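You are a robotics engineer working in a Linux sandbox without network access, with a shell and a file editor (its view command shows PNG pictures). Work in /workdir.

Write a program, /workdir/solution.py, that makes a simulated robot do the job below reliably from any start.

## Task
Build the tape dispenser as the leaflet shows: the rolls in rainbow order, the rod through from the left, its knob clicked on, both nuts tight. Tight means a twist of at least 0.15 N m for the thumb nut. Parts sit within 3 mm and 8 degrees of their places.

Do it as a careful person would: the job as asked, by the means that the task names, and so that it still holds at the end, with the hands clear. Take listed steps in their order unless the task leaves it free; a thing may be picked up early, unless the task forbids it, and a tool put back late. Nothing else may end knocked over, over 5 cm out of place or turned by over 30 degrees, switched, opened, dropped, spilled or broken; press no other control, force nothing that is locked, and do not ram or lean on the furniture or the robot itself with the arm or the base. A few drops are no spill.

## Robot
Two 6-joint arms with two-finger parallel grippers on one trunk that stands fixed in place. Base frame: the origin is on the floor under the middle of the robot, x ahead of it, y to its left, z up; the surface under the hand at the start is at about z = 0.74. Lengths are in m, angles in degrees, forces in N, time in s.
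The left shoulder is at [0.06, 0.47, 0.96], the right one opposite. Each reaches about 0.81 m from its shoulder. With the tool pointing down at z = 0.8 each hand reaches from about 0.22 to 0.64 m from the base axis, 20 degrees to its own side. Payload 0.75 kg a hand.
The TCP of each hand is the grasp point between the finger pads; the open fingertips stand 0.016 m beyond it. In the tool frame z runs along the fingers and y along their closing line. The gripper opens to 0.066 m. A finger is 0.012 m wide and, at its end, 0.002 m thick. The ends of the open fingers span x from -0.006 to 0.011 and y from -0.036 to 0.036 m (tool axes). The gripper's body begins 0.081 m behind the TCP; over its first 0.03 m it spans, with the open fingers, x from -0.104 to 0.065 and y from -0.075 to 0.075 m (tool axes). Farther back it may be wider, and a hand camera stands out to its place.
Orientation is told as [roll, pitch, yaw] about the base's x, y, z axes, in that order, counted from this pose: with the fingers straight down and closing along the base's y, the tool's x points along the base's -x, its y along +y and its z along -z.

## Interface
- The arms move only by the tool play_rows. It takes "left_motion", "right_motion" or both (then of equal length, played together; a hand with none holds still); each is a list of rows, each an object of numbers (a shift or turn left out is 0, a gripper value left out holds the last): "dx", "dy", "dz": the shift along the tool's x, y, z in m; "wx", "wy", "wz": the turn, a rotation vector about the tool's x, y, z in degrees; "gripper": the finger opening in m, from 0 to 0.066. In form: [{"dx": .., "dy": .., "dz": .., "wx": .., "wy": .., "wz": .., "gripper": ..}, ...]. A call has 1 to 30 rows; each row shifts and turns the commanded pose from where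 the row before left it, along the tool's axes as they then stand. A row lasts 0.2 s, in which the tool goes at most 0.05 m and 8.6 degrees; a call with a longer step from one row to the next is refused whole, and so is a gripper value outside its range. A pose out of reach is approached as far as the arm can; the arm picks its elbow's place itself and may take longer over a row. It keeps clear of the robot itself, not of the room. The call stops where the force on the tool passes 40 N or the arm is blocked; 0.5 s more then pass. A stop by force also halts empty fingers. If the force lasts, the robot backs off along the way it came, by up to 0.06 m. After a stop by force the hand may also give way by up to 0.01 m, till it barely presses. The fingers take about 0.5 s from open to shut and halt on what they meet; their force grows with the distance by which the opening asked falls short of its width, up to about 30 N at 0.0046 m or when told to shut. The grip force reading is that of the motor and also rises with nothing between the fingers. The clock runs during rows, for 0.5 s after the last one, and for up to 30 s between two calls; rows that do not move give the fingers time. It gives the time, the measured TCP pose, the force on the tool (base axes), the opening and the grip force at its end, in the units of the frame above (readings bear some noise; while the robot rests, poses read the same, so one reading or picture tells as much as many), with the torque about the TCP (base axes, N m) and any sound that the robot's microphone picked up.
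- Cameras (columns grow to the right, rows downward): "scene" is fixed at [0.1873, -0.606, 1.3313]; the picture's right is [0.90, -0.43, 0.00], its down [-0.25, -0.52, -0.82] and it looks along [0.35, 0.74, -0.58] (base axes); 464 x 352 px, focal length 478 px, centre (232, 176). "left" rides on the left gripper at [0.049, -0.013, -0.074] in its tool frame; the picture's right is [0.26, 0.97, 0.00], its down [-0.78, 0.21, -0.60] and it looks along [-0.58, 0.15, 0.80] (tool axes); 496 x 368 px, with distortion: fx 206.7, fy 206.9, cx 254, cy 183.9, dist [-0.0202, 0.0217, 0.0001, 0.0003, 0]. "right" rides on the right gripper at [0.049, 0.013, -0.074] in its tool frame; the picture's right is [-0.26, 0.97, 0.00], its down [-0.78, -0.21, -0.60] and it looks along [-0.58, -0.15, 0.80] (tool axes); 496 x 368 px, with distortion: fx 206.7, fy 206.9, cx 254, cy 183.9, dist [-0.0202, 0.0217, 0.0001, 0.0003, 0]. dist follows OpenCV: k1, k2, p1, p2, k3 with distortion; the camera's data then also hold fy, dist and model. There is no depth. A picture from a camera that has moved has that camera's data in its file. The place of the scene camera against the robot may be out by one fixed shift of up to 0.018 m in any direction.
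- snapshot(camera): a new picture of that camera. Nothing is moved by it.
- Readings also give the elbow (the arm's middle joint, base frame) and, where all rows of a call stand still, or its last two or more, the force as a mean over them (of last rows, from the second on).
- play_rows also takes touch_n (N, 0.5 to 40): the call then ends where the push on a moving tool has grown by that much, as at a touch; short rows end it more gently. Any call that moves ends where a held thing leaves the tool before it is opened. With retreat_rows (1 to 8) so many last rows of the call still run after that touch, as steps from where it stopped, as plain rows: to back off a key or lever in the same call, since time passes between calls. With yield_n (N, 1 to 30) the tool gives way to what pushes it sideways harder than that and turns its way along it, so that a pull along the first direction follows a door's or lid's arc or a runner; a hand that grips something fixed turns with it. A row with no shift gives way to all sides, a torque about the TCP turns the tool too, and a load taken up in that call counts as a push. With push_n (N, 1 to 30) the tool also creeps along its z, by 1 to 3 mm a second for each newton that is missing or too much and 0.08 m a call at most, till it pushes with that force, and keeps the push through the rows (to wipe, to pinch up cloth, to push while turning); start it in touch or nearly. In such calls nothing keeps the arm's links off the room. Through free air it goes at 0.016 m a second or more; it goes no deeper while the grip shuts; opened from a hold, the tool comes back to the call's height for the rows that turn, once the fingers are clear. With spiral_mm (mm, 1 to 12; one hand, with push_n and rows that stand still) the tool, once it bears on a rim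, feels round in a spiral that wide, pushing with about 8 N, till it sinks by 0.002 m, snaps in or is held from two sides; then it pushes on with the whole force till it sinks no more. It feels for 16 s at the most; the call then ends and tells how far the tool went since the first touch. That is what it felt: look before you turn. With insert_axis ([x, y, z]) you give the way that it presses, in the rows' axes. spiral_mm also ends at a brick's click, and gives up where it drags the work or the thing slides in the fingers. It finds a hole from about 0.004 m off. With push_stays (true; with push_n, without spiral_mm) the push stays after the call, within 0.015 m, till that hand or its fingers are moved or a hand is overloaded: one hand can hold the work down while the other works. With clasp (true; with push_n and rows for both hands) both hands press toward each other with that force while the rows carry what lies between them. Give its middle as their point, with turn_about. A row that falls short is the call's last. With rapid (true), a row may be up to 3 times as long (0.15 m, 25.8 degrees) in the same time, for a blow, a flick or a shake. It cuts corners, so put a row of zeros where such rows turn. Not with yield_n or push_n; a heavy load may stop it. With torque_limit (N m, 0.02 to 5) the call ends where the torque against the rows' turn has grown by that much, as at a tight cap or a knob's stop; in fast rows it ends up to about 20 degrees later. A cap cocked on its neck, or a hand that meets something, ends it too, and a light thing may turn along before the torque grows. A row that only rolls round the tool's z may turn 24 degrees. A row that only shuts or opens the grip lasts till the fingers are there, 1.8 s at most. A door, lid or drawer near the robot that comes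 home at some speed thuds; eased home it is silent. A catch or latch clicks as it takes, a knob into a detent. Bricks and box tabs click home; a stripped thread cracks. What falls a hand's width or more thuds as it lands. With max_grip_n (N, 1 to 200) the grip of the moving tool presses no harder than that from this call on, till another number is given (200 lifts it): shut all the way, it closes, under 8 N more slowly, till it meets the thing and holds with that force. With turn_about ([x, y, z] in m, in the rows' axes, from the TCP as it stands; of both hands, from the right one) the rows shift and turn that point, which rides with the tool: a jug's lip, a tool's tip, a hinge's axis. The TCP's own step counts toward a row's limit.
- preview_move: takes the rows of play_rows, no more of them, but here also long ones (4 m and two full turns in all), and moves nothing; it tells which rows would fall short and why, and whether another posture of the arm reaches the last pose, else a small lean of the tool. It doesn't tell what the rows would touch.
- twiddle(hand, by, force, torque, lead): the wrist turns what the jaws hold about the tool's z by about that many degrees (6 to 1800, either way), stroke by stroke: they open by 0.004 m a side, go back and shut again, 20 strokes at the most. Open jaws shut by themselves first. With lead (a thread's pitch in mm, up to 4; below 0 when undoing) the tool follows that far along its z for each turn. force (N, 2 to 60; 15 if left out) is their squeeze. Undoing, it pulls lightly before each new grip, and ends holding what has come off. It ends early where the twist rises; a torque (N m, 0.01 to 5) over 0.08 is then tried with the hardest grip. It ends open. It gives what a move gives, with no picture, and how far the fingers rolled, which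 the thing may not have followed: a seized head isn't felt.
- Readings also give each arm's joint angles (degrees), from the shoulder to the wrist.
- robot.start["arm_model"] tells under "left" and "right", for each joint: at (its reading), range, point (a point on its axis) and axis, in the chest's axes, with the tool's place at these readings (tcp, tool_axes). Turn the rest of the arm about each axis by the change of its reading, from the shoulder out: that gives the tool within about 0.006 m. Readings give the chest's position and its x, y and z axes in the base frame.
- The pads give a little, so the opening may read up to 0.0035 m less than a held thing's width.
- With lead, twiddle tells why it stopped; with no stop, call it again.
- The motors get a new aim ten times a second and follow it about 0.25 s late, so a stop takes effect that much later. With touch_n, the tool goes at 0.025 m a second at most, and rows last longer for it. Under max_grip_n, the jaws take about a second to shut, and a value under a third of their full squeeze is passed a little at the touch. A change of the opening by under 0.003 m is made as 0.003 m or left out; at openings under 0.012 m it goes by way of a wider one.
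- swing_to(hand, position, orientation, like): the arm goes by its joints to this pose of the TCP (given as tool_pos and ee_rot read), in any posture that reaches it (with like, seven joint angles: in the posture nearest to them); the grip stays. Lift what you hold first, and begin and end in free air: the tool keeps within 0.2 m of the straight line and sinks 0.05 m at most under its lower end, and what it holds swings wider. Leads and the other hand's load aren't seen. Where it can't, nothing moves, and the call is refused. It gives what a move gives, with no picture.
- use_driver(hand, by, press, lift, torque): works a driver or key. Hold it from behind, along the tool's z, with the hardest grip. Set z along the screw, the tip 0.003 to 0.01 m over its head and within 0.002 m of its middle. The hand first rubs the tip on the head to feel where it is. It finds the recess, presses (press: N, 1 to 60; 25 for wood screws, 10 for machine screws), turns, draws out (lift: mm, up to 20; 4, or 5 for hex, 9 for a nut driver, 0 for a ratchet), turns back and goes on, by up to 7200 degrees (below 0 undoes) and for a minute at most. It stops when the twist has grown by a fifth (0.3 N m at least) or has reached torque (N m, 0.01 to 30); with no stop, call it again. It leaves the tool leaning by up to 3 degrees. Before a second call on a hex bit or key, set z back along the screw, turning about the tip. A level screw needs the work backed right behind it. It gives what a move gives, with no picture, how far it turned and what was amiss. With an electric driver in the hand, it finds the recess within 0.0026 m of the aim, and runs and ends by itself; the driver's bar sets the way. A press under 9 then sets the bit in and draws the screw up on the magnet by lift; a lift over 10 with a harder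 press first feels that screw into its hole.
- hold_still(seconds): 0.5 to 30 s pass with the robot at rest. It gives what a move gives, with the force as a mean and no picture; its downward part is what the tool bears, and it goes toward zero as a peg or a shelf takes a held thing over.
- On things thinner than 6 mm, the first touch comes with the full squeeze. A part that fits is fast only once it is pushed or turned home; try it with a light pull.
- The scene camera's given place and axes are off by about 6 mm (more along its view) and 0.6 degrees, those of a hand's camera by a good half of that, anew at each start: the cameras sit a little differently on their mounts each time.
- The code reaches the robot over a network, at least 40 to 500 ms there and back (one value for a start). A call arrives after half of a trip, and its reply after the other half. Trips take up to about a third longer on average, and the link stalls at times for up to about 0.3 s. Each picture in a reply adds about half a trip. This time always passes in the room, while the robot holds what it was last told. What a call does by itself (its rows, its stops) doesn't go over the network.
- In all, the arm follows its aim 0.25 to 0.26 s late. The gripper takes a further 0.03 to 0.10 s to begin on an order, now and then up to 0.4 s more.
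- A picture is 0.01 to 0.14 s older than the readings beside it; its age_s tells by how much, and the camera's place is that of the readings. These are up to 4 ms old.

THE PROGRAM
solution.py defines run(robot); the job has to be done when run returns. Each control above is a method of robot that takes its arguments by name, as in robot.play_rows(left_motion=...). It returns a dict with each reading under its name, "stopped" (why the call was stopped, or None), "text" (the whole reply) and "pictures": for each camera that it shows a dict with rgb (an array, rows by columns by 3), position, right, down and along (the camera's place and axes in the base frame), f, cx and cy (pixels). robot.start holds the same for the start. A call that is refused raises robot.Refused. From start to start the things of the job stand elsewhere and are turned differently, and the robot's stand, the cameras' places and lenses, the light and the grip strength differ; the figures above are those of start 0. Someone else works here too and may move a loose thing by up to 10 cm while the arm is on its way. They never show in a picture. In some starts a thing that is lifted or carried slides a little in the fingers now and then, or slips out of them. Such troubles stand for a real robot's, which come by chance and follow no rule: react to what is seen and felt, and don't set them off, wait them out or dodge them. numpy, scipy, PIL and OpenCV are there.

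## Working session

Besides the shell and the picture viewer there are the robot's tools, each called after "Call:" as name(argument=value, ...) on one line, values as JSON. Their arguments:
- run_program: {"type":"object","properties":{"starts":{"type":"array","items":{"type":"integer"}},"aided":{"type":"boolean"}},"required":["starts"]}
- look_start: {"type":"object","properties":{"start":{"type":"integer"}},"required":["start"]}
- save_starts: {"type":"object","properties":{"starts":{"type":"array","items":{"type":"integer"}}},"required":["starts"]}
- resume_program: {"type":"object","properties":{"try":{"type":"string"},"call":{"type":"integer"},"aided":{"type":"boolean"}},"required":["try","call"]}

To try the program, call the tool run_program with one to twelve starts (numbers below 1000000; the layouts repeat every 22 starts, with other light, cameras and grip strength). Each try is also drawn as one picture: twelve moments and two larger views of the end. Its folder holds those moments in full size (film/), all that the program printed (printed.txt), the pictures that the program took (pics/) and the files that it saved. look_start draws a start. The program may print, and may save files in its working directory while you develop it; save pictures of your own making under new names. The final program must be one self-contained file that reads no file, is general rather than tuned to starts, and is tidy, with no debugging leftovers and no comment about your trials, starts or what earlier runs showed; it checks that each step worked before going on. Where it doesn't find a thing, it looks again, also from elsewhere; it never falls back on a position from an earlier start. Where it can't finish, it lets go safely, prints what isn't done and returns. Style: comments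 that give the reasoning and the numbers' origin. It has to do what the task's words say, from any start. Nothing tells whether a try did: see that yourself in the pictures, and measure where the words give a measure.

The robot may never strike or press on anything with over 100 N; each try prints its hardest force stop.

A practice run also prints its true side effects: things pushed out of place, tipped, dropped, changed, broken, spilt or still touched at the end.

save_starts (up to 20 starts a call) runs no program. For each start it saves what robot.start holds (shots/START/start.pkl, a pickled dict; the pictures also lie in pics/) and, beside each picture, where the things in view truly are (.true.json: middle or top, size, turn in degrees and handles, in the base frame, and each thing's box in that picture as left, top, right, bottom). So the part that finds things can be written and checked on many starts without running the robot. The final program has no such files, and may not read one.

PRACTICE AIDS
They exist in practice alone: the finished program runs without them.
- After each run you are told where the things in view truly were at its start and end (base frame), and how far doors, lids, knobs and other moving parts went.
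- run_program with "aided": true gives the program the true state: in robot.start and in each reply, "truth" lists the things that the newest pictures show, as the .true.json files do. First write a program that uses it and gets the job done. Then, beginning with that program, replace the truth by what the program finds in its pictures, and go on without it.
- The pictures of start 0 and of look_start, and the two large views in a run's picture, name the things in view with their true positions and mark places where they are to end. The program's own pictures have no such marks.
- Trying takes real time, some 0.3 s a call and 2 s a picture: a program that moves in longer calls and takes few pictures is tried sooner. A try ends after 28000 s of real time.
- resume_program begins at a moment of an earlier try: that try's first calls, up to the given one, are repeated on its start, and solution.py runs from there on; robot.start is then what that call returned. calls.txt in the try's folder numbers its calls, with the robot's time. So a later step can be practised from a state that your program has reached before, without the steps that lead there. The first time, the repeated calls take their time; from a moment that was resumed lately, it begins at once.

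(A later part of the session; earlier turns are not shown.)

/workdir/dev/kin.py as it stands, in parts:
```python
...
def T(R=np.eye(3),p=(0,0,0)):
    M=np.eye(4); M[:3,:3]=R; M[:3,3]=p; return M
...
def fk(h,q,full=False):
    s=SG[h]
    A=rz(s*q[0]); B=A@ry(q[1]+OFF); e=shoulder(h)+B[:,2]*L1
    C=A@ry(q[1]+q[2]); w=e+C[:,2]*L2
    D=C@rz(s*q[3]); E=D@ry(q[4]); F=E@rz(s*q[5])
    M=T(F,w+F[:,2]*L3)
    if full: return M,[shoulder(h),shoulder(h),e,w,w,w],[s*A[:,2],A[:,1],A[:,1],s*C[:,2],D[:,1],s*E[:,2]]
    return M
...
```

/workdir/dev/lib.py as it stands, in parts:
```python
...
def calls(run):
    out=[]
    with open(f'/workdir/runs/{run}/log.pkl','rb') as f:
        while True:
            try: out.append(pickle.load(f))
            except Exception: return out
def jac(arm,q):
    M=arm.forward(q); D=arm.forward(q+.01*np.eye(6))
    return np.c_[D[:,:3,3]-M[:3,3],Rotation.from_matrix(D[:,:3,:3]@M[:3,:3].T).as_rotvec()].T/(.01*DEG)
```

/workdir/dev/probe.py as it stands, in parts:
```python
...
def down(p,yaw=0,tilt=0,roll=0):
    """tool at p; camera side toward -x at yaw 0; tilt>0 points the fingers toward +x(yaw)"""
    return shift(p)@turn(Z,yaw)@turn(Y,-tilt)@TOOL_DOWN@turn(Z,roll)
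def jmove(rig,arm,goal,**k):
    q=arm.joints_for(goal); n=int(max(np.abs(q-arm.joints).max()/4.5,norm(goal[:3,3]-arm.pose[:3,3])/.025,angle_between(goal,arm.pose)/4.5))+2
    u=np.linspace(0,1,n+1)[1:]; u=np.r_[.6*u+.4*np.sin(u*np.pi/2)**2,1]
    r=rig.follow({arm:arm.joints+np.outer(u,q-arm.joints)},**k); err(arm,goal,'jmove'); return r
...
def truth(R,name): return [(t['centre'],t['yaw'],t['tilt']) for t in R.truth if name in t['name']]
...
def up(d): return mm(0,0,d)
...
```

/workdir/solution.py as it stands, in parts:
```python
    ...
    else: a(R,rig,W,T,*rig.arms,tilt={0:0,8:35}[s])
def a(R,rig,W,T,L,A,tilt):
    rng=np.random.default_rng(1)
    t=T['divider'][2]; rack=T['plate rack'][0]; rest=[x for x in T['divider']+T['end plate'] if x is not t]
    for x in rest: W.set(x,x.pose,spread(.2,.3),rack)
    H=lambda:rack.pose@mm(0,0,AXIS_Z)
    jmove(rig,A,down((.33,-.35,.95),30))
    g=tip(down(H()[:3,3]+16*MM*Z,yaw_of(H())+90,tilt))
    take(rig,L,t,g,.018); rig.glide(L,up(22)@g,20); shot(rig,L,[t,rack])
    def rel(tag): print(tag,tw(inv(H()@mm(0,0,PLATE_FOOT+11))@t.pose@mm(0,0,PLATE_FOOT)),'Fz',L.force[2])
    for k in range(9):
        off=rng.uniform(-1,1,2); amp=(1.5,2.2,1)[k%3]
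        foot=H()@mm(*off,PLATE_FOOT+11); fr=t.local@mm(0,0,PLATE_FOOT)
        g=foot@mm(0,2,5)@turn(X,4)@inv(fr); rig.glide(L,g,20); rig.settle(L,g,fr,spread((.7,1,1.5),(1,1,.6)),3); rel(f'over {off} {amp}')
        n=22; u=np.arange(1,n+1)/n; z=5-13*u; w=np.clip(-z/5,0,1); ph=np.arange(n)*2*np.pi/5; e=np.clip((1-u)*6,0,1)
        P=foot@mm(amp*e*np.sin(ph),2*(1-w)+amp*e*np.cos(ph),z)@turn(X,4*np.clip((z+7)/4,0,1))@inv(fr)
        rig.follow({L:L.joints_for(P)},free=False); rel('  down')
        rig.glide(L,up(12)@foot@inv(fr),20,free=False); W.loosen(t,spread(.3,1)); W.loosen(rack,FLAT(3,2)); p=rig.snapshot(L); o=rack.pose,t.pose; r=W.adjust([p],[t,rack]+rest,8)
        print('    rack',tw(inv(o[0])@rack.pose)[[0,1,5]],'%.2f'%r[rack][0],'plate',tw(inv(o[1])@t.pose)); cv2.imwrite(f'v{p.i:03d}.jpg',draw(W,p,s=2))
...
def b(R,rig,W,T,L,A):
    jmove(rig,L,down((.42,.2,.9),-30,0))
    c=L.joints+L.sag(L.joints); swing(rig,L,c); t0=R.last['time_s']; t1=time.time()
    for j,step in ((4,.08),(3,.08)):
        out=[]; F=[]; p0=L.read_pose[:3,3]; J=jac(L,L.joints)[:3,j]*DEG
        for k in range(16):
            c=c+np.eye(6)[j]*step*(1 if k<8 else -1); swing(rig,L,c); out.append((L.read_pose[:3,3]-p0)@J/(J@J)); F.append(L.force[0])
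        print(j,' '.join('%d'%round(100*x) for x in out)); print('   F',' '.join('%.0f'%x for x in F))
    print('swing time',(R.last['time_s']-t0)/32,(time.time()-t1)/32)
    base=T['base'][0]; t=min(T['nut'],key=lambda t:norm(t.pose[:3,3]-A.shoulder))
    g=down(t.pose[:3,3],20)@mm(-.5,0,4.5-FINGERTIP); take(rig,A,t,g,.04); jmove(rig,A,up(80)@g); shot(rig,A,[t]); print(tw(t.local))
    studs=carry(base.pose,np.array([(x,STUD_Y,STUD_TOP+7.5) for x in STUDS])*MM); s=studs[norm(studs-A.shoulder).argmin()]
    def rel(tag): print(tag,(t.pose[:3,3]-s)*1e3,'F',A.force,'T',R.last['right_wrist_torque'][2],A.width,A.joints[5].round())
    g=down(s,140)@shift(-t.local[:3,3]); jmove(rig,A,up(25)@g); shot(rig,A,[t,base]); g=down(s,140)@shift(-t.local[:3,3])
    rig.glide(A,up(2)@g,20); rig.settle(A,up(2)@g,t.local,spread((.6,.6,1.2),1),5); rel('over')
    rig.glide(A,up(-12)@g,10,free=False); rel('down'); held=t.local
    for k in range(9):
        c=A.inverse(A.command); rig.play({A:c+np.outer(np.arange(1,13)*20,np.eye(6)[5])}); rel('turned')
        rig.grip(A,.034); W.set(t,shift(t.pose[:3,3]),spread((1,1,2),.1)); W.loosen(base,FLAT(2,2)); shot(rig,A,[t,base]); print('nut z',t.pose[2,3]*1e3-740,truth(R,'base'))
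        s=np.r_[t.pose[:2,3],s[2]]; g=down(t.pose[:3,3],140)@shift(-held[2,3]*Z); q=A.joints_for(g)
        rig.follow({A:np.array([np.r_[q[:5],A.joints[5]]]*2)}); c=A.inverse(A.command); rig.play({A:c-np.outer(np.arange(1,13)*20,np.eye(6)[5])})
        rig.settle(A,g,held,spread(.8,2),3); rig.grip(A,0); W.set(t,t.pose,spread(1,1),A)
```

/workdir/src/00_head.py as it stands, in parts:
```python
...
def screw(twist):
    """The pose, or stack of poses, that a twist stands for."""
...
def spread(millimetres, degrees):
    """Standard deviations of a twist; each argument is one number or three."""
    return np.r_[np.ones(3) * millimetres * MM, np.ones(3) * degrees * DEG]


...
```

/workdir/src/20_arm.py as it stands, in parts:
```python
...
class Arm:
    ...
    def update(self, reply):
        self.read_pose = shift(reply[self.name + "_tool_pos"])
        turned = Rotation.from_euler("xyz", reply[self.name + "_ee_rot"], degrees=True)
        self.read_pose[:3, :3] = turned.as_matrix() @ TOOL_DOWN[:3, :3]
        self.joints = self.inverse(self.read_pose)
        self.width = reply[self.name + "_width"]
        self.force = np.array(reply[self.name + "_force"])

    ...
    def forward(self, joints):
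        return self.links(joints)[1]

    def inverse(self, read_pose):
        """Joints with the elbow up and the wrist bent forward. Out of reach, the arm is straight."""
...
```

```bash
cd /workdir && ./o 0 | tail -n +9; ./o 8 | tail -n +9; ./o 11 | grep -v -e jmove -e "look.*base"
```

```text
over [ 0.02 0.90] 1.5 [ 0.60 2.06 4.53 3.50 0.20 0.08] Fz -7.3
 down [ 0.43 3.64 -0.49 0.95 -0.40 -0.17] Fz 9.0
 rack [ 0.17 -0.44 -0.09] 0.86 plate [ 0.09 0.08 -0.03 -0.04 0.01 -0.45]
over [-0.71 0.90] 2.2 [-1.26 2.71 4.82 3.96 0.23 -0.37] Fz -5.4
 down [ 0.17 3.30 -0.32 0.81 -0.39 -0.13] Fz -3.6
 rack [ 0.13 0.03 0.02] 0.88 plate [ 0.07 0.11 0.01 0.03 -0.05 -0.33]
over [-0.38 -0.15] 1 [-0.41 1.70 5.78 4.07 -0.08 0.28] Fz -4.4
 down [ 0.34 0.89 -1.29 0.63 -0.54 0.03] Fz 8.8
 rack [ 0.07 0.44 0.10] 0.86 plate [ 0.06 0.11 0.01 0.04 -0.08 -0.27]
over [ 0.66 -0.18] 1.5 [ 1.00 2.31 4.27 4.19 0.15 0.21] Fz -5.3
 down [ 0.02 -1.40 -3.52 0.15 -0.14 -0.05] Fz 2.4
 rack [-0.70 -1.44 0.23] 0.84 plate [ 0.06 0.15 0.01 0.24 -0.05 -0.11]
over [ 0.10 -0.94] 2.2 [-0.09 0.17 6.13 3.95 -0.40 0.05] Fz -3.5
 down [ 0.10 -0.21 -3.51 0.38 -0.19 0.21] Fz -2.2
 rack [ 0.12 -0.30 0.05] 0.86 plate [ 0.13 0.03 0.01 -0.06 0.61 0.44]
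over [ 0.51 0.08] 1 [ 0.13 1.96 6.06 4.01 0.08 -0.24] Fz -3.3
 down [ 6.05 1.56 4.67 0.96 -0.96 -0.10] Fz 13.2
 rack [ 0.39 0.85 0.15] 0.87 plate [ 0.05 -0.03 -0.03 0.06 0.64 -0.29]
over [-0.34 0.58] 1.5 [ 0.16 2.62 4.62 4.28 0.05 0.04] Fz -3.5
 down [ 4.17 1.94 2.58 0.84 -0.72 -0.22] Fz 11.9
 rack [ 0.50 0.31 0.09] 0.85 plate [ 0.11 0.06 -0.05 0.00 0.23 0.13]
over [-0.39 -0.09] 2.2 [-0.07 1.70 3.49 3.99 -0.03 0.17] Fz -5.1
 down [ 0.93 0.19 1.31 0.64 -0.39 0.02] Fz -2.8
 rack [-0.15 0.02 0.01] 0.88 plate [ 0.06 -0.09 -0.06 -0.51 0.11 0.12]
over [-0.73 -0.19] 1 [-0.56 1.56 4.78 4.20 -0.12 -0.01] Fz -3.5
 down [-0.14 0.99 0.87 0.64 -0.47 0.04] Fz 9.9
 rack [ 0.29 0.37 0.00] 0.86 plate [ 0.03 -0.01 -0.04 -0.19 -0.06 0.11]
over [ 0.02 0.90] 1.5 [-0.40 3.07 6.20 3.58 0.53 -0.04] Fz 0.0
 down [-2.32 -0.74 -6.23 0.07 0.29 -0.02] Fz 4.1
 rack [-0.89 0.79 0.50] 0.31 plate [-0.05 0.07 0.03 -0.06 -0.09 -0.29]
over [-0.71 0.90] 2.2 [-0.10 3.11 5.88 3.26 -0.51 -0.26] Fz 2.9
 down [ 0.82 4.64 -0.62 0.91 -0.11 -0.56] Fz 9.3
 rack [-0.81 -0.70 -0.95] 0.76 plate [-0.06 0.10 -0.04 -0.10 0.30 -0.22]
over [-0.38 -0.15] 1 [-0.40 1.65 4.30 3.88 0.15 0.04] Fz 2.0
 down [-2.24 -0.34 -9.55 0.07 0.06 -0.09] Fz 3.8
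 rack [-2.34 -0.54 -0.19] 0.77 plate [ 0.03 0.09 -0.05 -0.05 -0.28 0.08]
over [ 0.66 -0.18] 1.5 [ 1.29 1.48 4.67 3.92 -0.22 0.03] Fz 1.8
 down [ -2.29 -1.12 -10.17 -0.05 0.20 0.26] Fz 4.9
 rack [ 0.05 -1.30 0.18] 0.56 plate [ 0.00 0.08 0.00 -0.11 -0.09 -0.03]
over [ 0.10 -0.94] 2.2 [ 0.44 0.74 5.20 4.03 -0.10 -0.01] Fz 4.0
 down [ 2.52 -0.57 -0.37 0.82 -0.54 -0.45] Fz 11.1
 rack [ 0.04 0.27 0.16] 0.50 plate [-0.01 0.05 -0.02 -0.23 0.05 -0.06]
over [ 0.51 0.08] 1 [ 0.41 1.87 4.49 3.82 0.03 0.04] Fz 0.9
 down [ 1.27 2.64 -0.23 0.81 -0.25 -0.39] Fz 9.9
 rack [ 0.07 -0.43 -0.09] 0.52 plate [-0.05 0.04 0.01 -0.28 0.35 -0.23]
over [-0.34 0.58] 1.5 [-0.91 2.04 5.06 3.81 -0.10 0.23] Fz 2.9
 down [ 1.63 2.49 -0.06 0.82 -0.17 -0.52] Fz 10.8
 rack [-0.01 0.10 0.01] 0.58 plate [-0.03 0.03 0.03 -0.30 0.06 -0.01]
over [-0.39 -0.09] 2.2 [-1.03 2.92 4.25 4.33 0.20 -0.18] Fz 3.2
 down [ 2.79 0.45 -0.05 0.51 -0.52 -0.44] Fz 10.1
 rack [ 0.00 0.19 -0.08] 0.53 plate [-0.01 0.05 0.02 -0.21 -0.07 0.02]
over [-0.73 -0.19] 1 [-0.46 1.02 4.36 3.81 0.07 -0.24] Fz 4.2
 down [ 0.97 2.89 -0.26 0.92 -0.39 -0.29] Fz 12.3
 rack [ 0.03 0.10 0.14] 0.50 plate [-0.01 0.05 0.01 -0.20 0.12 -0.04]
/workdir/runs/010_start11
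4 2 6 14 20 25 83 79 79 79 79 87 65 65 65 56 50
 F 1 -0 1 -0 4 -12 -5 -4 -4 -4 -12 -2 -2 -8 -8 -3
3 2 1 20 21 20 22 16 18 18 18 20 20 27 25 27 27
 F -4 -3 -1 4 0 -0 0 -1 -1 -1 -1 2 2 4 -1 -2
swing time 1.134375 0.7063485756516457
 look 36 nut 0.00 38 moved [-0.00 0.00 0.00 -0.00 -0.00 0.00]
at right err [ 0.51 0.22 -0.49] q [ 10 51 68 1 63 -13] F [-18.80 -2.70 1.00] w 0.04
grip right err [ 0.81 0.22 -0.28] q [ 10 51 68 1 63 -13] F [-10.00 -1.70 0.90] w 0.0
 look 41 nut 0.22 9 moved [-0.40 -0.50 0.28 0.25 -0.20 -0.00]
[ 0.65 -0.05 11.24 -155.59 -89.92 -1.72]
 look 43 nut 0.22 9 moved [-0.10 0.01 0.02 0.01 -0.03 0.00]
over [ 0.19 -0.37 3.18] F [-0.10 1.10 0.00] T -0.07 0.0 -124.0
down [ 1.24 -0.54 -2.41] F [ 0.10 -1.00 28.70] T 0.02 0.0 -124.0
turned [ 3.08 -2.64 -2.58] F [-3.80 -5.10 27.00] T 0.08 0.0 116.0
 look 49 nut 0.00 38 moved [-0.05 0.09 -0.10 0.00 0.00 0.00]
nut z 59.63404824741713 [([0.415, -0.26, 0.767], -71.0, 0)]
turned [ 1.51 1.20 -1.77] F [-1.80 -0.80 0.60] T 0.01 0.0 115.0
 look 56 nut 0.00 38 moved [ 0.04 0.00 -0.06 0.00 0.00 0.00]
nut z 59.693791944039276 [([0.415, -0.26, 0.767], -71.0, 0)]
turned [ 0.70 -0.05 -1.72] F [-2.70 0.80 1.70] T 0.04 0.0 114.0
 look 62 nut 0.03 38 moved [ 0.12 -0.06 -0.05 0.00 0.00 -0.00]
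nut z 59.6250909781686 [([0.415, -0.26, 0.767], -71.0, 0)]
turned [ 0.25 -1.23 -1.59] F [ 6.30 3.30 -6.00] T 0.05 0.0 114.0
 look 68 nut 0.05 38 moved [-0.15 -0.14 0.38 0.00 -0.00 -0.00]
nut z 60.501700985783714 [([0.415, -0.26, 0.767], -71.0, 0)]
turned [ 1.36 -1.59 -0.90] F [-6.40 -2.10 1.30] T -0.01 0.0 114.0
 look 74 nut 0.00 38 moved [ 0.02 -0.01 -0.01 0.00 0.00 0.00]
nut z 60.603573775927316 [([0.415, -0.26, 0.767], -71.0, 0)]
turned [-1.67 0.58 -0.90] F [ 0.40 0.10 1.70] T 0.03 0.0 114.0
 look 80 nut 0.03 38 moved [-0.02 -0.02 0.05 0.00 -0.00 -0.00]
nut z 60.65041172528072 [([0.415, -0.26, 0.767], -71.0, 0)]
turned [ 0.51 -0.53 -0.54] F [ 7.50 2.80 -5.20] T -0.07 0.0 113.0
 look 86 nut 0.05 38 moved [ 0.14 0.19 -0.41 -0.00 0.00 -0.00]
nut z 60.66156388433569 [([0.415, -0.26, 0.767], -71.0, 0)]
turned [ 1.51 -0.51 -0.85] F [-7.90 -2.40 2.40] T 0.03 0.0 113.0
 look 92 nut 0.00 38 moved [ 0.00 0.00 0.00 -0.00 0.00 0.00]
nut z 60.6551712992424 [([0.415, -0.26, 0.767], -71.0, 0)]
turned [ 0.83 -0.06 -0.66] F [-10.20 -2.50 2.00] T 0.08 0.0 113.0
 look 98 nut 0.03 38 moved [-0.03 0.01 0.02 -0.00 -0.00 -0.00]
nut z 60.9661971842163 [([0.415, -0.26, 0.767], -71.0, 0)]
```

```bash
cd /workdir && python3 - <<'E'
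s=open('solution.py').read()
i=s.index("def a("); j=s.index("def b(")
s=s[:i]+'''def a(R,rig,W,T,L,A,tilt):
    jmove(rig,A,down((.42,-.2,.9),30,0)); jmove(rig,L,down((.42,.2,.9),-30,0))
    c={a:a.joints+a.sag(a.joints) for a in rig.arms}
    def play():
        rig.play({a:a.inverse(up(np.r_[np.zeros(12-n),[1.4,0]*(n//2)])@a.forward(c[a])) for a,n in ((A,6),(L,12))})
    play(); play()
    for j,step in ((4,.08),(3,.08),(0,.05),(2,.1)):
        out={a:[] for a in c}; F={a:[] for a in c}; p0={a:a.read_pose[:3,3] for a in c}; J={a:jac(a,a.joints)[:3,j]*DEG for a in c}
        for k in range(20):
            for a in c: c[a]=c[a]+np.eye(6)[j]*step*(1 if k<9 else -1)
            play()
            for a in c: out[a].append((a.read_pose[:3,3]-p0[a])@J[a]/(J[a]@J[a])); F[a].append(a.force[0])
        for a in c:
            print(j,a.name,' '.join('%d'%round(100*x) for x in out[a]),'   F',' '.join('%.0f'%x for x in F[a]))
'''+s[j:]
i=s.index("    c=L.joints+L.sag"); j=s.index("    base=T['base'][0]")
s=s[:i]+s[j:]
s=s.replace("print(tw(t.local))","assert A.width>.015").replace(",truth(R,'base'))",")")
open('solution.py','w').write(s)
E
```

```text
(no output)
```

Call:
run_program(starts=[0,11], aided=true)

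```text
start 0: the program ran to its end; ended at 266 s after 84 calls; force stops 0; side effects: none; picture: runs/011_start0/film.png
truly, at the start (base frame, m): dispenser base middle [0.424, -0.151, 0.767], turned 57.0 degrees; end plate middle [0.423, 0.222, 0.776], turned -99.0 degrees; end plate middle [0.394, 0.038, 0.776], turned -99.0 degrees; divider middle [0.418, 0.191, 0.772], turned -99.0 degrees; divider middle [0.413, 0.16, 0.772], turned -99.0 degrees; divider middle [0.408, 0.13, 0.772], turned -99.0 degrees; divider middle [0.403, 0.099, 0.772], turned -99.0 degrees; divider middle [0.398, 0.068, 0.772], turned -99.0 degrees; spotted tape roll middle [0.507, 0.134, 0.769], turned -86.0 degrees; spotted tape roll middle [0.5, 0.236, 0.769], turned -86.0 degrees; spotted tape roll middle [0.511, 0.066, 0.769], turned -86.0 degrees; spotted tape roll middle [0.502, 0.202, 0.769], turned -86.0 degrees; spotted tape roll middle [0.509, 0.1, 0.769], turned -86.0 degrees; spotted tape roll middle [0.504, 0.168, 0.769], turned -86.0 degrees; dispenser rod middle [0.62, 0.141, 0.762], turned -179.0 degrees; tear bar middle [0.532, 0.299, 0.746], turned -169.0 degrees
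truly, at the end (base frame, m): dispenser base middle [0.424, -0.151, 0.767], turned 57.0 degrees; end plate middle [0.423, 0.222, 0.776], turned -99.0 degrees; end plate middle [0.394, 0.038, 0.776], turned -99.0 degrees; divider middle [0.418, 0.191, 0.772], turned -99.0 degrees; divider middle [0.413, 0.16, 0.772], turned -99.0 degrees; divider middle [0.408, 0.13, 0.772], turned -99.0 degrees; divider middle [0.403, 0.099, 0.772], turned -99.0 degrees; divider middle [0.398, 0.068, 0.772], turned -99.0 degrees; spotted tape roll middle [0.507, 0.134, 0.769], turned -86.0 degrees; spotted tape roll middle [0.5, 0.236, 0.769], turned -86.0 degrees; spotted tape roll middle [0.511, 0.066, 0.769], turned -86.0 degrees; spotted tape roll middle [0.502, 0.202, 0.769], turned -86.0 degrees; spotted tape roll middle [0.509, 0.1, 0.769], turned -86.0 degrees; spotted tape roll middle [0.504, 0.168, 0.769], turned -86.0 degrees; dispenser rod middle [0.62, 0.141, 0.762], turned -179.0 degrees; tear bar middle [0.532, 0.299, 0.746], turned -169.0 degrees

start 11: the program ran to its end; ended at 158 s after 80 calls; force stops 0; side effects: roll nut1 is still touched; picture: runs/011_start11/film.png
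truly, at the start (base frame, m): dispenser base middle [0.422, -0.265, 0.767], turned -70.0 degrees; end plate middle [0.428, 0.121, 0.776], turned -94.0 degrees; end plate middle [0.416, -0.064, 0.776], turned -94.0 degrees; divider middle [0.426, 0.09, 0.772], turned -94.0 degrees; divider middle [0.424, 0.059, 0.772], turned -94.0 degrees; divider middle [0.422, 0.028, 0.772], turned -94.0 degrees; divider middle [0.42, -0.002, 0.772], turned -94.0 degrees; divider middle [0.418, -0.033, 0.772], turned -94.0 degrees; spotted tape roll middle [0.519, -0.015, 0.769], turned -93.0 degrees; spotted tape roll middle [0.636, 0.136, 0.747], turned -170.0 degrees; spotted tape roll middle [0.515, -0.083, 0.769], turned -93.0 degrees; spotted tape roll middle [0.523, 0.053, 0.769], turned -93.0 degrees; spotted tape roll middle [0.517, -0.049, 0.769], turned -93.0 degrees; spotted tape roll middle [0.521, 0.019, 0.769], turned -93.0 degrees; dispenser rod middle [0.638, -0.103, 0.762], turned -177.0 degrees; tear bar middle [0.592, -0.105, 0.762], turned -87.0 degrees
truly, at the end (base frame, m): dispenser base middle [0.487, -0.322, 0.767], turned -136.0 degrees; end plate middle [0.428, 0.121, 0.776], turned -94.0 degrees; end plate middle [0.416, -0.064, 0.776], turned -94.0 degrees; divider middle [0.426, 0.09, 0.772], turned -94.0 degrees; divider middle [0.424, 0.059, 0.772], turned -94.0 degrees; divider middle [0.422, 0.028, 0.772], turned -94.0 degrees; divider middle [0.42, -0.002, 0.772], turned -94.0 degrees; divider middle [0.418, -0.033, 0.772], turned -94.0 degrees; spotted tape roll middle [0.519, -0.015, 0.769], turned -93.0 degrees; spotted tape roll middle [0.636, 0.136, 0.747], turned -170.0 degrees; spotted tape roll middle [0.515, -0.083, 0.769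], turned -93.0 degrees; spotted tape roll middle [0.523, 0.053, 0.769], turned -93.0 degrees; spotted tape roll middle [0.517, -0.049, 0.769], turned -93.0 degrees; spotted tape roll middle [0.521, 0.019, 0.769], turned -93.0 degrees; dispenser rod middle [0.638, -0.103, 0.762], turned -177.0 degrees; tear bar middle [0.592, -0.105, 0.762], turned -87.0 degrees
```

```bash
cd /workdir && ./o 0 | tail -n +4; ./o 11 | grep -v -e jmove -e "look.*base"
```

```text
4 left -8 -6 28 22 26 30 30 75 69 60 56 56 39 28 9 -6 -13 -21 -52 -48 F -3 2 -2 3 8 2 5 -2 -1 1 0 -5 -1 -2 0 -4 -2 -1 4 -2
4 right -7 11 9 3 9 29 50 44 50 55 45 43 35 29 -14 -9 -9 -14 -16 -17 F -1 -3 -1 -2 6 9 -8 -0 0 -3 1 1 -4 -3 5 0 0 2 -4 -6
3 left 0 5 5 16 34 45 52 54 56 55 51 46 43 25 23 1 5 3 -31 -44 F 0 5 -1 -2 -2 -1 -9 -2 -1 -3 -2 -3 -0 9 -2 6 3 -4 4 4
3 right -1 -1 14 16 16 18 27 42 62 48 52 68 67 37 25 13 18 15 4 -1 F -2 0 1 8 -4 2 4 0 6 1 -1 -2 -5 -1 5 -1 2 0 -1 1
0 left 16 17 24 24 36 36 47 48 53 50 48 37 36 33 29 22 16 7 0 -3 F 2 3 1 4 3 -7 2 -5 2 7 1 6 4 -0 2 -1 7 1 -5 10
0 right 0 -2 -1 8 7 11 18 35 41 39 37 20 19 17 6 6 -4 -6 -11 -14 F 4 2 -2 -0 -5 2 -6 1 -4 1 -0 4 -0 2 -2 3 4 3 2 1
2 left 30 24 18 21 30 37 55 62 93 90 85 81 64 58 48 35 29 13 6 -6 F 6 -4 2 6 6 2 7 8 9 -2 -5 -9 1 -1 -8 -4 -3 -3 -6 -10
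2 right 6 8 12 29 36 44 47 49 65 68 69 64 60 51 35 23 18 9 -12 -16 F -1 1 3 9 -2 -2 -5 8 2 1 -3 -5 -8 -5 -9 2 -3 -8 -2 -2
/workdir/runs/011_start11
 look 3 nut 0.92 38 moved [-0.00 -0.01 0.00 -0.05 0.04 0.00]
at right err [ 0.92 -0.36 -0.35] q [ 10 51 68 1 62 -13] F [ 7.00 1.10 4.50] w 0.04
grip right err [ 0.51 -0.08 -0.77] q [ 10 51 68 1 62 -13] F [ 6.60 2.10 5.00] w 0.022
 look 7 nut 0.72 29 moved [-0.00 0.26 -0.00 0.03 -0.08 0.00]
 look 9 nut 0.68 28 moved [ 0.00 0.05 -0.18 0.28 -0.18 -0.00]
over [-0.29 -0.32 3.18] F [-2.40 -1.00 -0.80] T -0.04 0.022 -123.0
down [-0.06 -0.38 -8.08] F [ 1.60 0.00 18.30] T -0.05 0.022 -124.0
turned [ 0.50 -1.34 -8.96] F [-4.20 -3.90 12.90] T 0.01 0.022 116.0
 look 17 nut 0.66 38 moved [-0.21 0.15 -0.61 0.00 -0.00 -0.00]
nut z 51.94075518462114
turned [ 0.32 0.35 -9.56] F [-0.60 -0.70 1.30] T -0.05 0.0222 116.0
 look 24 nut 0.45 38 moved [ 0.13 -0.75 1.16 0.00 0.00 0.00]
nut z 53.01217224171887
turned [ 1.32 0.72 -8.27] F [-2.20 -1.40 -0.10] T 0.01 0.0236 115.0
 look 33 nut 0.76 38 moved [-0.02 0.02 -0.55 0.00 -0.00 -0.00]
nut z 52.48076361161861
turned [-1.12 0.21 -9.22] F [-3.70 -0.40 -0.20] T 0.09 0.0232 116.0
 look 41 nut 0.79 38 moved [ 0.70 0.22 -1.27 0.00 -0.00 -0.00]
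nut z 51.309758620151115
turned [ -0.29 1.08 -10.29] F [ 8.90 3.70 -0.30] T 0.12 0.0222 115.0
 look 48 nut 0.79 38 moved [ 0.08 0.05 -0.13 0.00 0.00 -0.00]
nut z 51.187409217909476
turned [ -0.86 0.73 -10.44] F [ 5.40 0.80 -0.20] T 0.02 0.0236 117.0
 look 56 nut 0.79 38 moved [-0.06 0.07 -0.73 0.00 -0.00 -0.00]
nut z 50.23352678475601
turned [ -0.96 0.17 -11.67] F [ 7.50 2.10 0.60] T 0.11 0.0236 117.0
 look 62 nut 0.84 38 moved [ 0.03 0.36 -0.89 0.00 -0.00 -0.00]
nut z 49.04581934131272
turned [ 0.09 0.06 -12.46] F [-2.80 -0.30 0.10] T 0.1 0.022 117.0
 look 69 nut 0.79 38 moved [ 0.27 -0.06 -0.46 0.00 -0.00 0.00]
nut z 48.587780154474444
turned [ -0.40 0.04 -12.71] F [ 3.70 1.60 0.00] T 0.1 0.0236 116.0
 look 76 nut 0.79 38 moved [ 0.12 0.08 -1.16 0.00 -0.00 0.00]
nut z 47.927787525506915
```

```bash
cd /workdir && python3 - <<'E'
import sys; sys.path.insert(0,'/workdir/dev')
from lib import *
L=calls('011_start11')
for i,l in enumerate(L):
    if 'truth' in l['r'] and l['name']=='snapshot': print(i,[(t['centre'],t['yaw'],t['tilt']) for t in l['r']['truth'] if 'base' in t['name'] or 'nut' in t['name']])
print([ (i,l['r']['right_grip_force']) for i,l in enumerate(L) if l['k'].get('right_motion',[{}])[0].get('gripper',1)==0])
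E
./m 4 0.6 200,0,800,480 runs/011_start11/v0{17,24,48,76}.jpg
```

```text
3 [([0.422, -0.265, 0.767], -70.0, 0)]
7 [([0.422, -0.265, 0.767], -70.0, 0)]
9 [([0.422, -0.265, 0.767], -70.0, 0)]
17 [([0.423, -0.265, 0.767], -69.0, 0)]
24 [([0.423, -0.268, 0.767], -69.0, 0)]
33 [([0.488, -0.323, 0.767], -133.0, 0)]
41 [([0.488, -0.323, 0.767], -133.0, 0)]
48 [([0.487, -0.322, 0.767], -133.0, 0)]
56 [([0.487, -0.322, 0.767], -134.0, 0)]
62 [([0.487, -0.323, 0.767], -135.0, 0)]
69 [([0.487, -0.323, 0.767], -136.0, 0)]
76 [([0.486, -0.323, 0.767], -136.0, 0)]
[(5, 33.3), (21, 32.8), (30, 32.9), (38, 32.7), (45, 32.9), (53, 32.9), (59, 33.0), (66, 32.9), (73, 32.9), (80, 33.6)]
```

View /workdir/tmp/a.png

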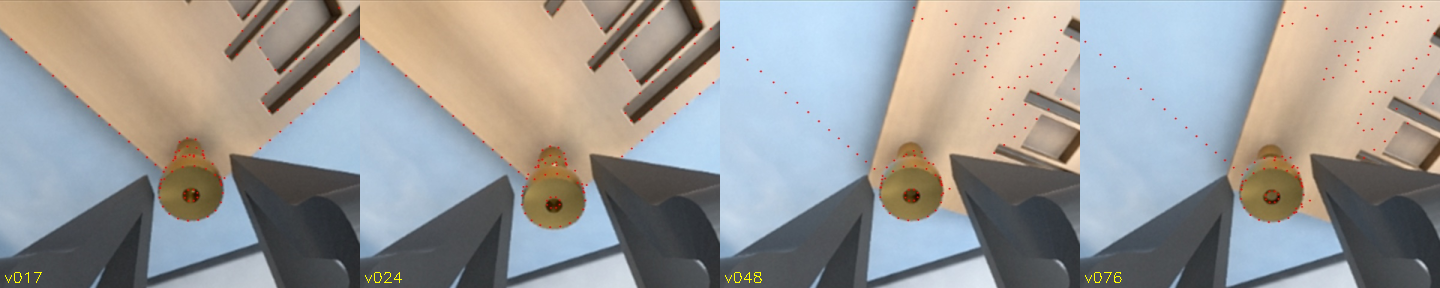

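```bash
cd /workdir
cat > tmp/f.py <<'E'
import sys; sys.path.insert(0,'/workdir/dev')
from lib import *
import kin
from math import sin,cos
D=[]
for run,h in (('008_start0','right'),('008_start0','left'),('007_start0','right')):
    L=calls(run)[:(107 if run[2]=='8' else 50)]; A=Arm(h,L[0]['r']); C=A.command; S=[]; q=[]; tau=[]; q0=A.joints
    for l in L[1:]:
        sub=[]
        for r in l['k'].get(h+'_motion',[]):
            t=np.array([r.get(k,0) for k in("dx","dy","dz","wx","wy","wz")])*spread(1000,1); sub+=[C@screw(t/2),C@screw(t)]; C=sub[-1]
        A.update(l['r']); J=jac(A,A.joints); S.append(sub); q.append(A.joints)
        tau.append(J.T@np.r_[A.force,np.cross(-HAND*A.read_pose[:3,2],A.force)])
    D.append((h,q0,S,np.array(q),np.array(tau)))
def sim(h,q,S,lam,w,tp,tr,seed=None):
    out=[]
    for i,sub in enumerate(S):
        for M in sub:
            for it in range(30):
                F,P,ax=kin.fk(h,q,True); E=M[:3,:3]@F[:3,:3].T; e=np.r_[M[:3,3]-F[:3,3],(E[2,1]-E[1,2])/2,(E[0,2]-E[2,0])/2,(E[1,0]-E[0,1])/2]
                if e[:3]@e[:3]<tp*tp and e[3:]@e[3:]<tr*tr: break
                ax=np.array(ax); J=np.c_[np.cross(ax,F[:3,3]-np.array(P)),w*ax].T; e[3:]*=w
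                q=q+np.degrees(J.T@np.linalg.solve(J@J.T+lam*lam*np.eye(6),e))
        out.append(q)
    return np.array(out)
def score(*p):
    r=[]
    for h,q0,S,q,tau in D:
        ld=sim(h,q0,S,*p)-q
        for j in (1,2):
            X_=np.c_[ld[3:,j],np.ones(len(ld)-3)]; c=np.linalg.lstsq(X_,tau[3:,j],rcond=None)[0]; r.append((np.std(tau[3:,j]-X_@c),c[0]))
    return np.array(r)
print('std',[np.std(d[4][3:,1:3],0) for d in D]); print('exact',score(1e-3,1,1e-5,1e-4).T)
R=[]
for p in itertools.product((.01,.03,.06,.1),(.15,.3,1),(3e-4,5e-4,1e-3),(.003,.01,.02)): s=score(*p); R.append((s[:,0].mean(),p,s[:,0]))
for r in sorted(R,key=lambda r:r[0])[:6]: print(r)
E
time python3 tmp/f.py
```

```text
std [array([ 0.41,  1.16]), array([ 0.41,  1.02]), array([ 1.47,  1.22])]
exact [[ 0.40  1.15  0.39  1.02  0.49  0.94]
 [-1.53 -1.48 -3.33 -0.01 -2.62 -2.94]]
(np.float64(0.7232860588669202), (0.1, 0.15, 0.0003, 0.01), array([ 0.39,  1.16,  0.39,  1.02,  0.43,  0.96]))
(np.float64(0.7233378724805201), (0.1, 0.15, 0.0003, 0.003), array([ 0.39,  1.16,  0.39,  1.02,  0.44,  0.94]))
(np.float64(0.7234652444801569), (0.1, 0.15, 0.0003, 0.02), array([ 0.39,  1.16,  0.39,  1.02,  0.43,  0.96]))
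(np.float64(0.7243194540996002), (0.1, 0.15, 0.0005, 0.003), array([ 0.39,  1.16,  0.39,  1.02,  0.43,  0.95]))
(np.float64(0.7246342282910391), (0.06, 0.15, 0.0003, 0.003), array([ 0.40,  1.15,  0.39,  1.02,  0.46,  0.94]))
(np.float64(0.7250534800568701), (0.06, 0.15, 0.0005, 0.003), array([ 0.39,  1.16,  0.39,  1.02,  0.46,  0.93]))
real	0m16.542s
user	0m16.259s
sys	0m0.124s
```

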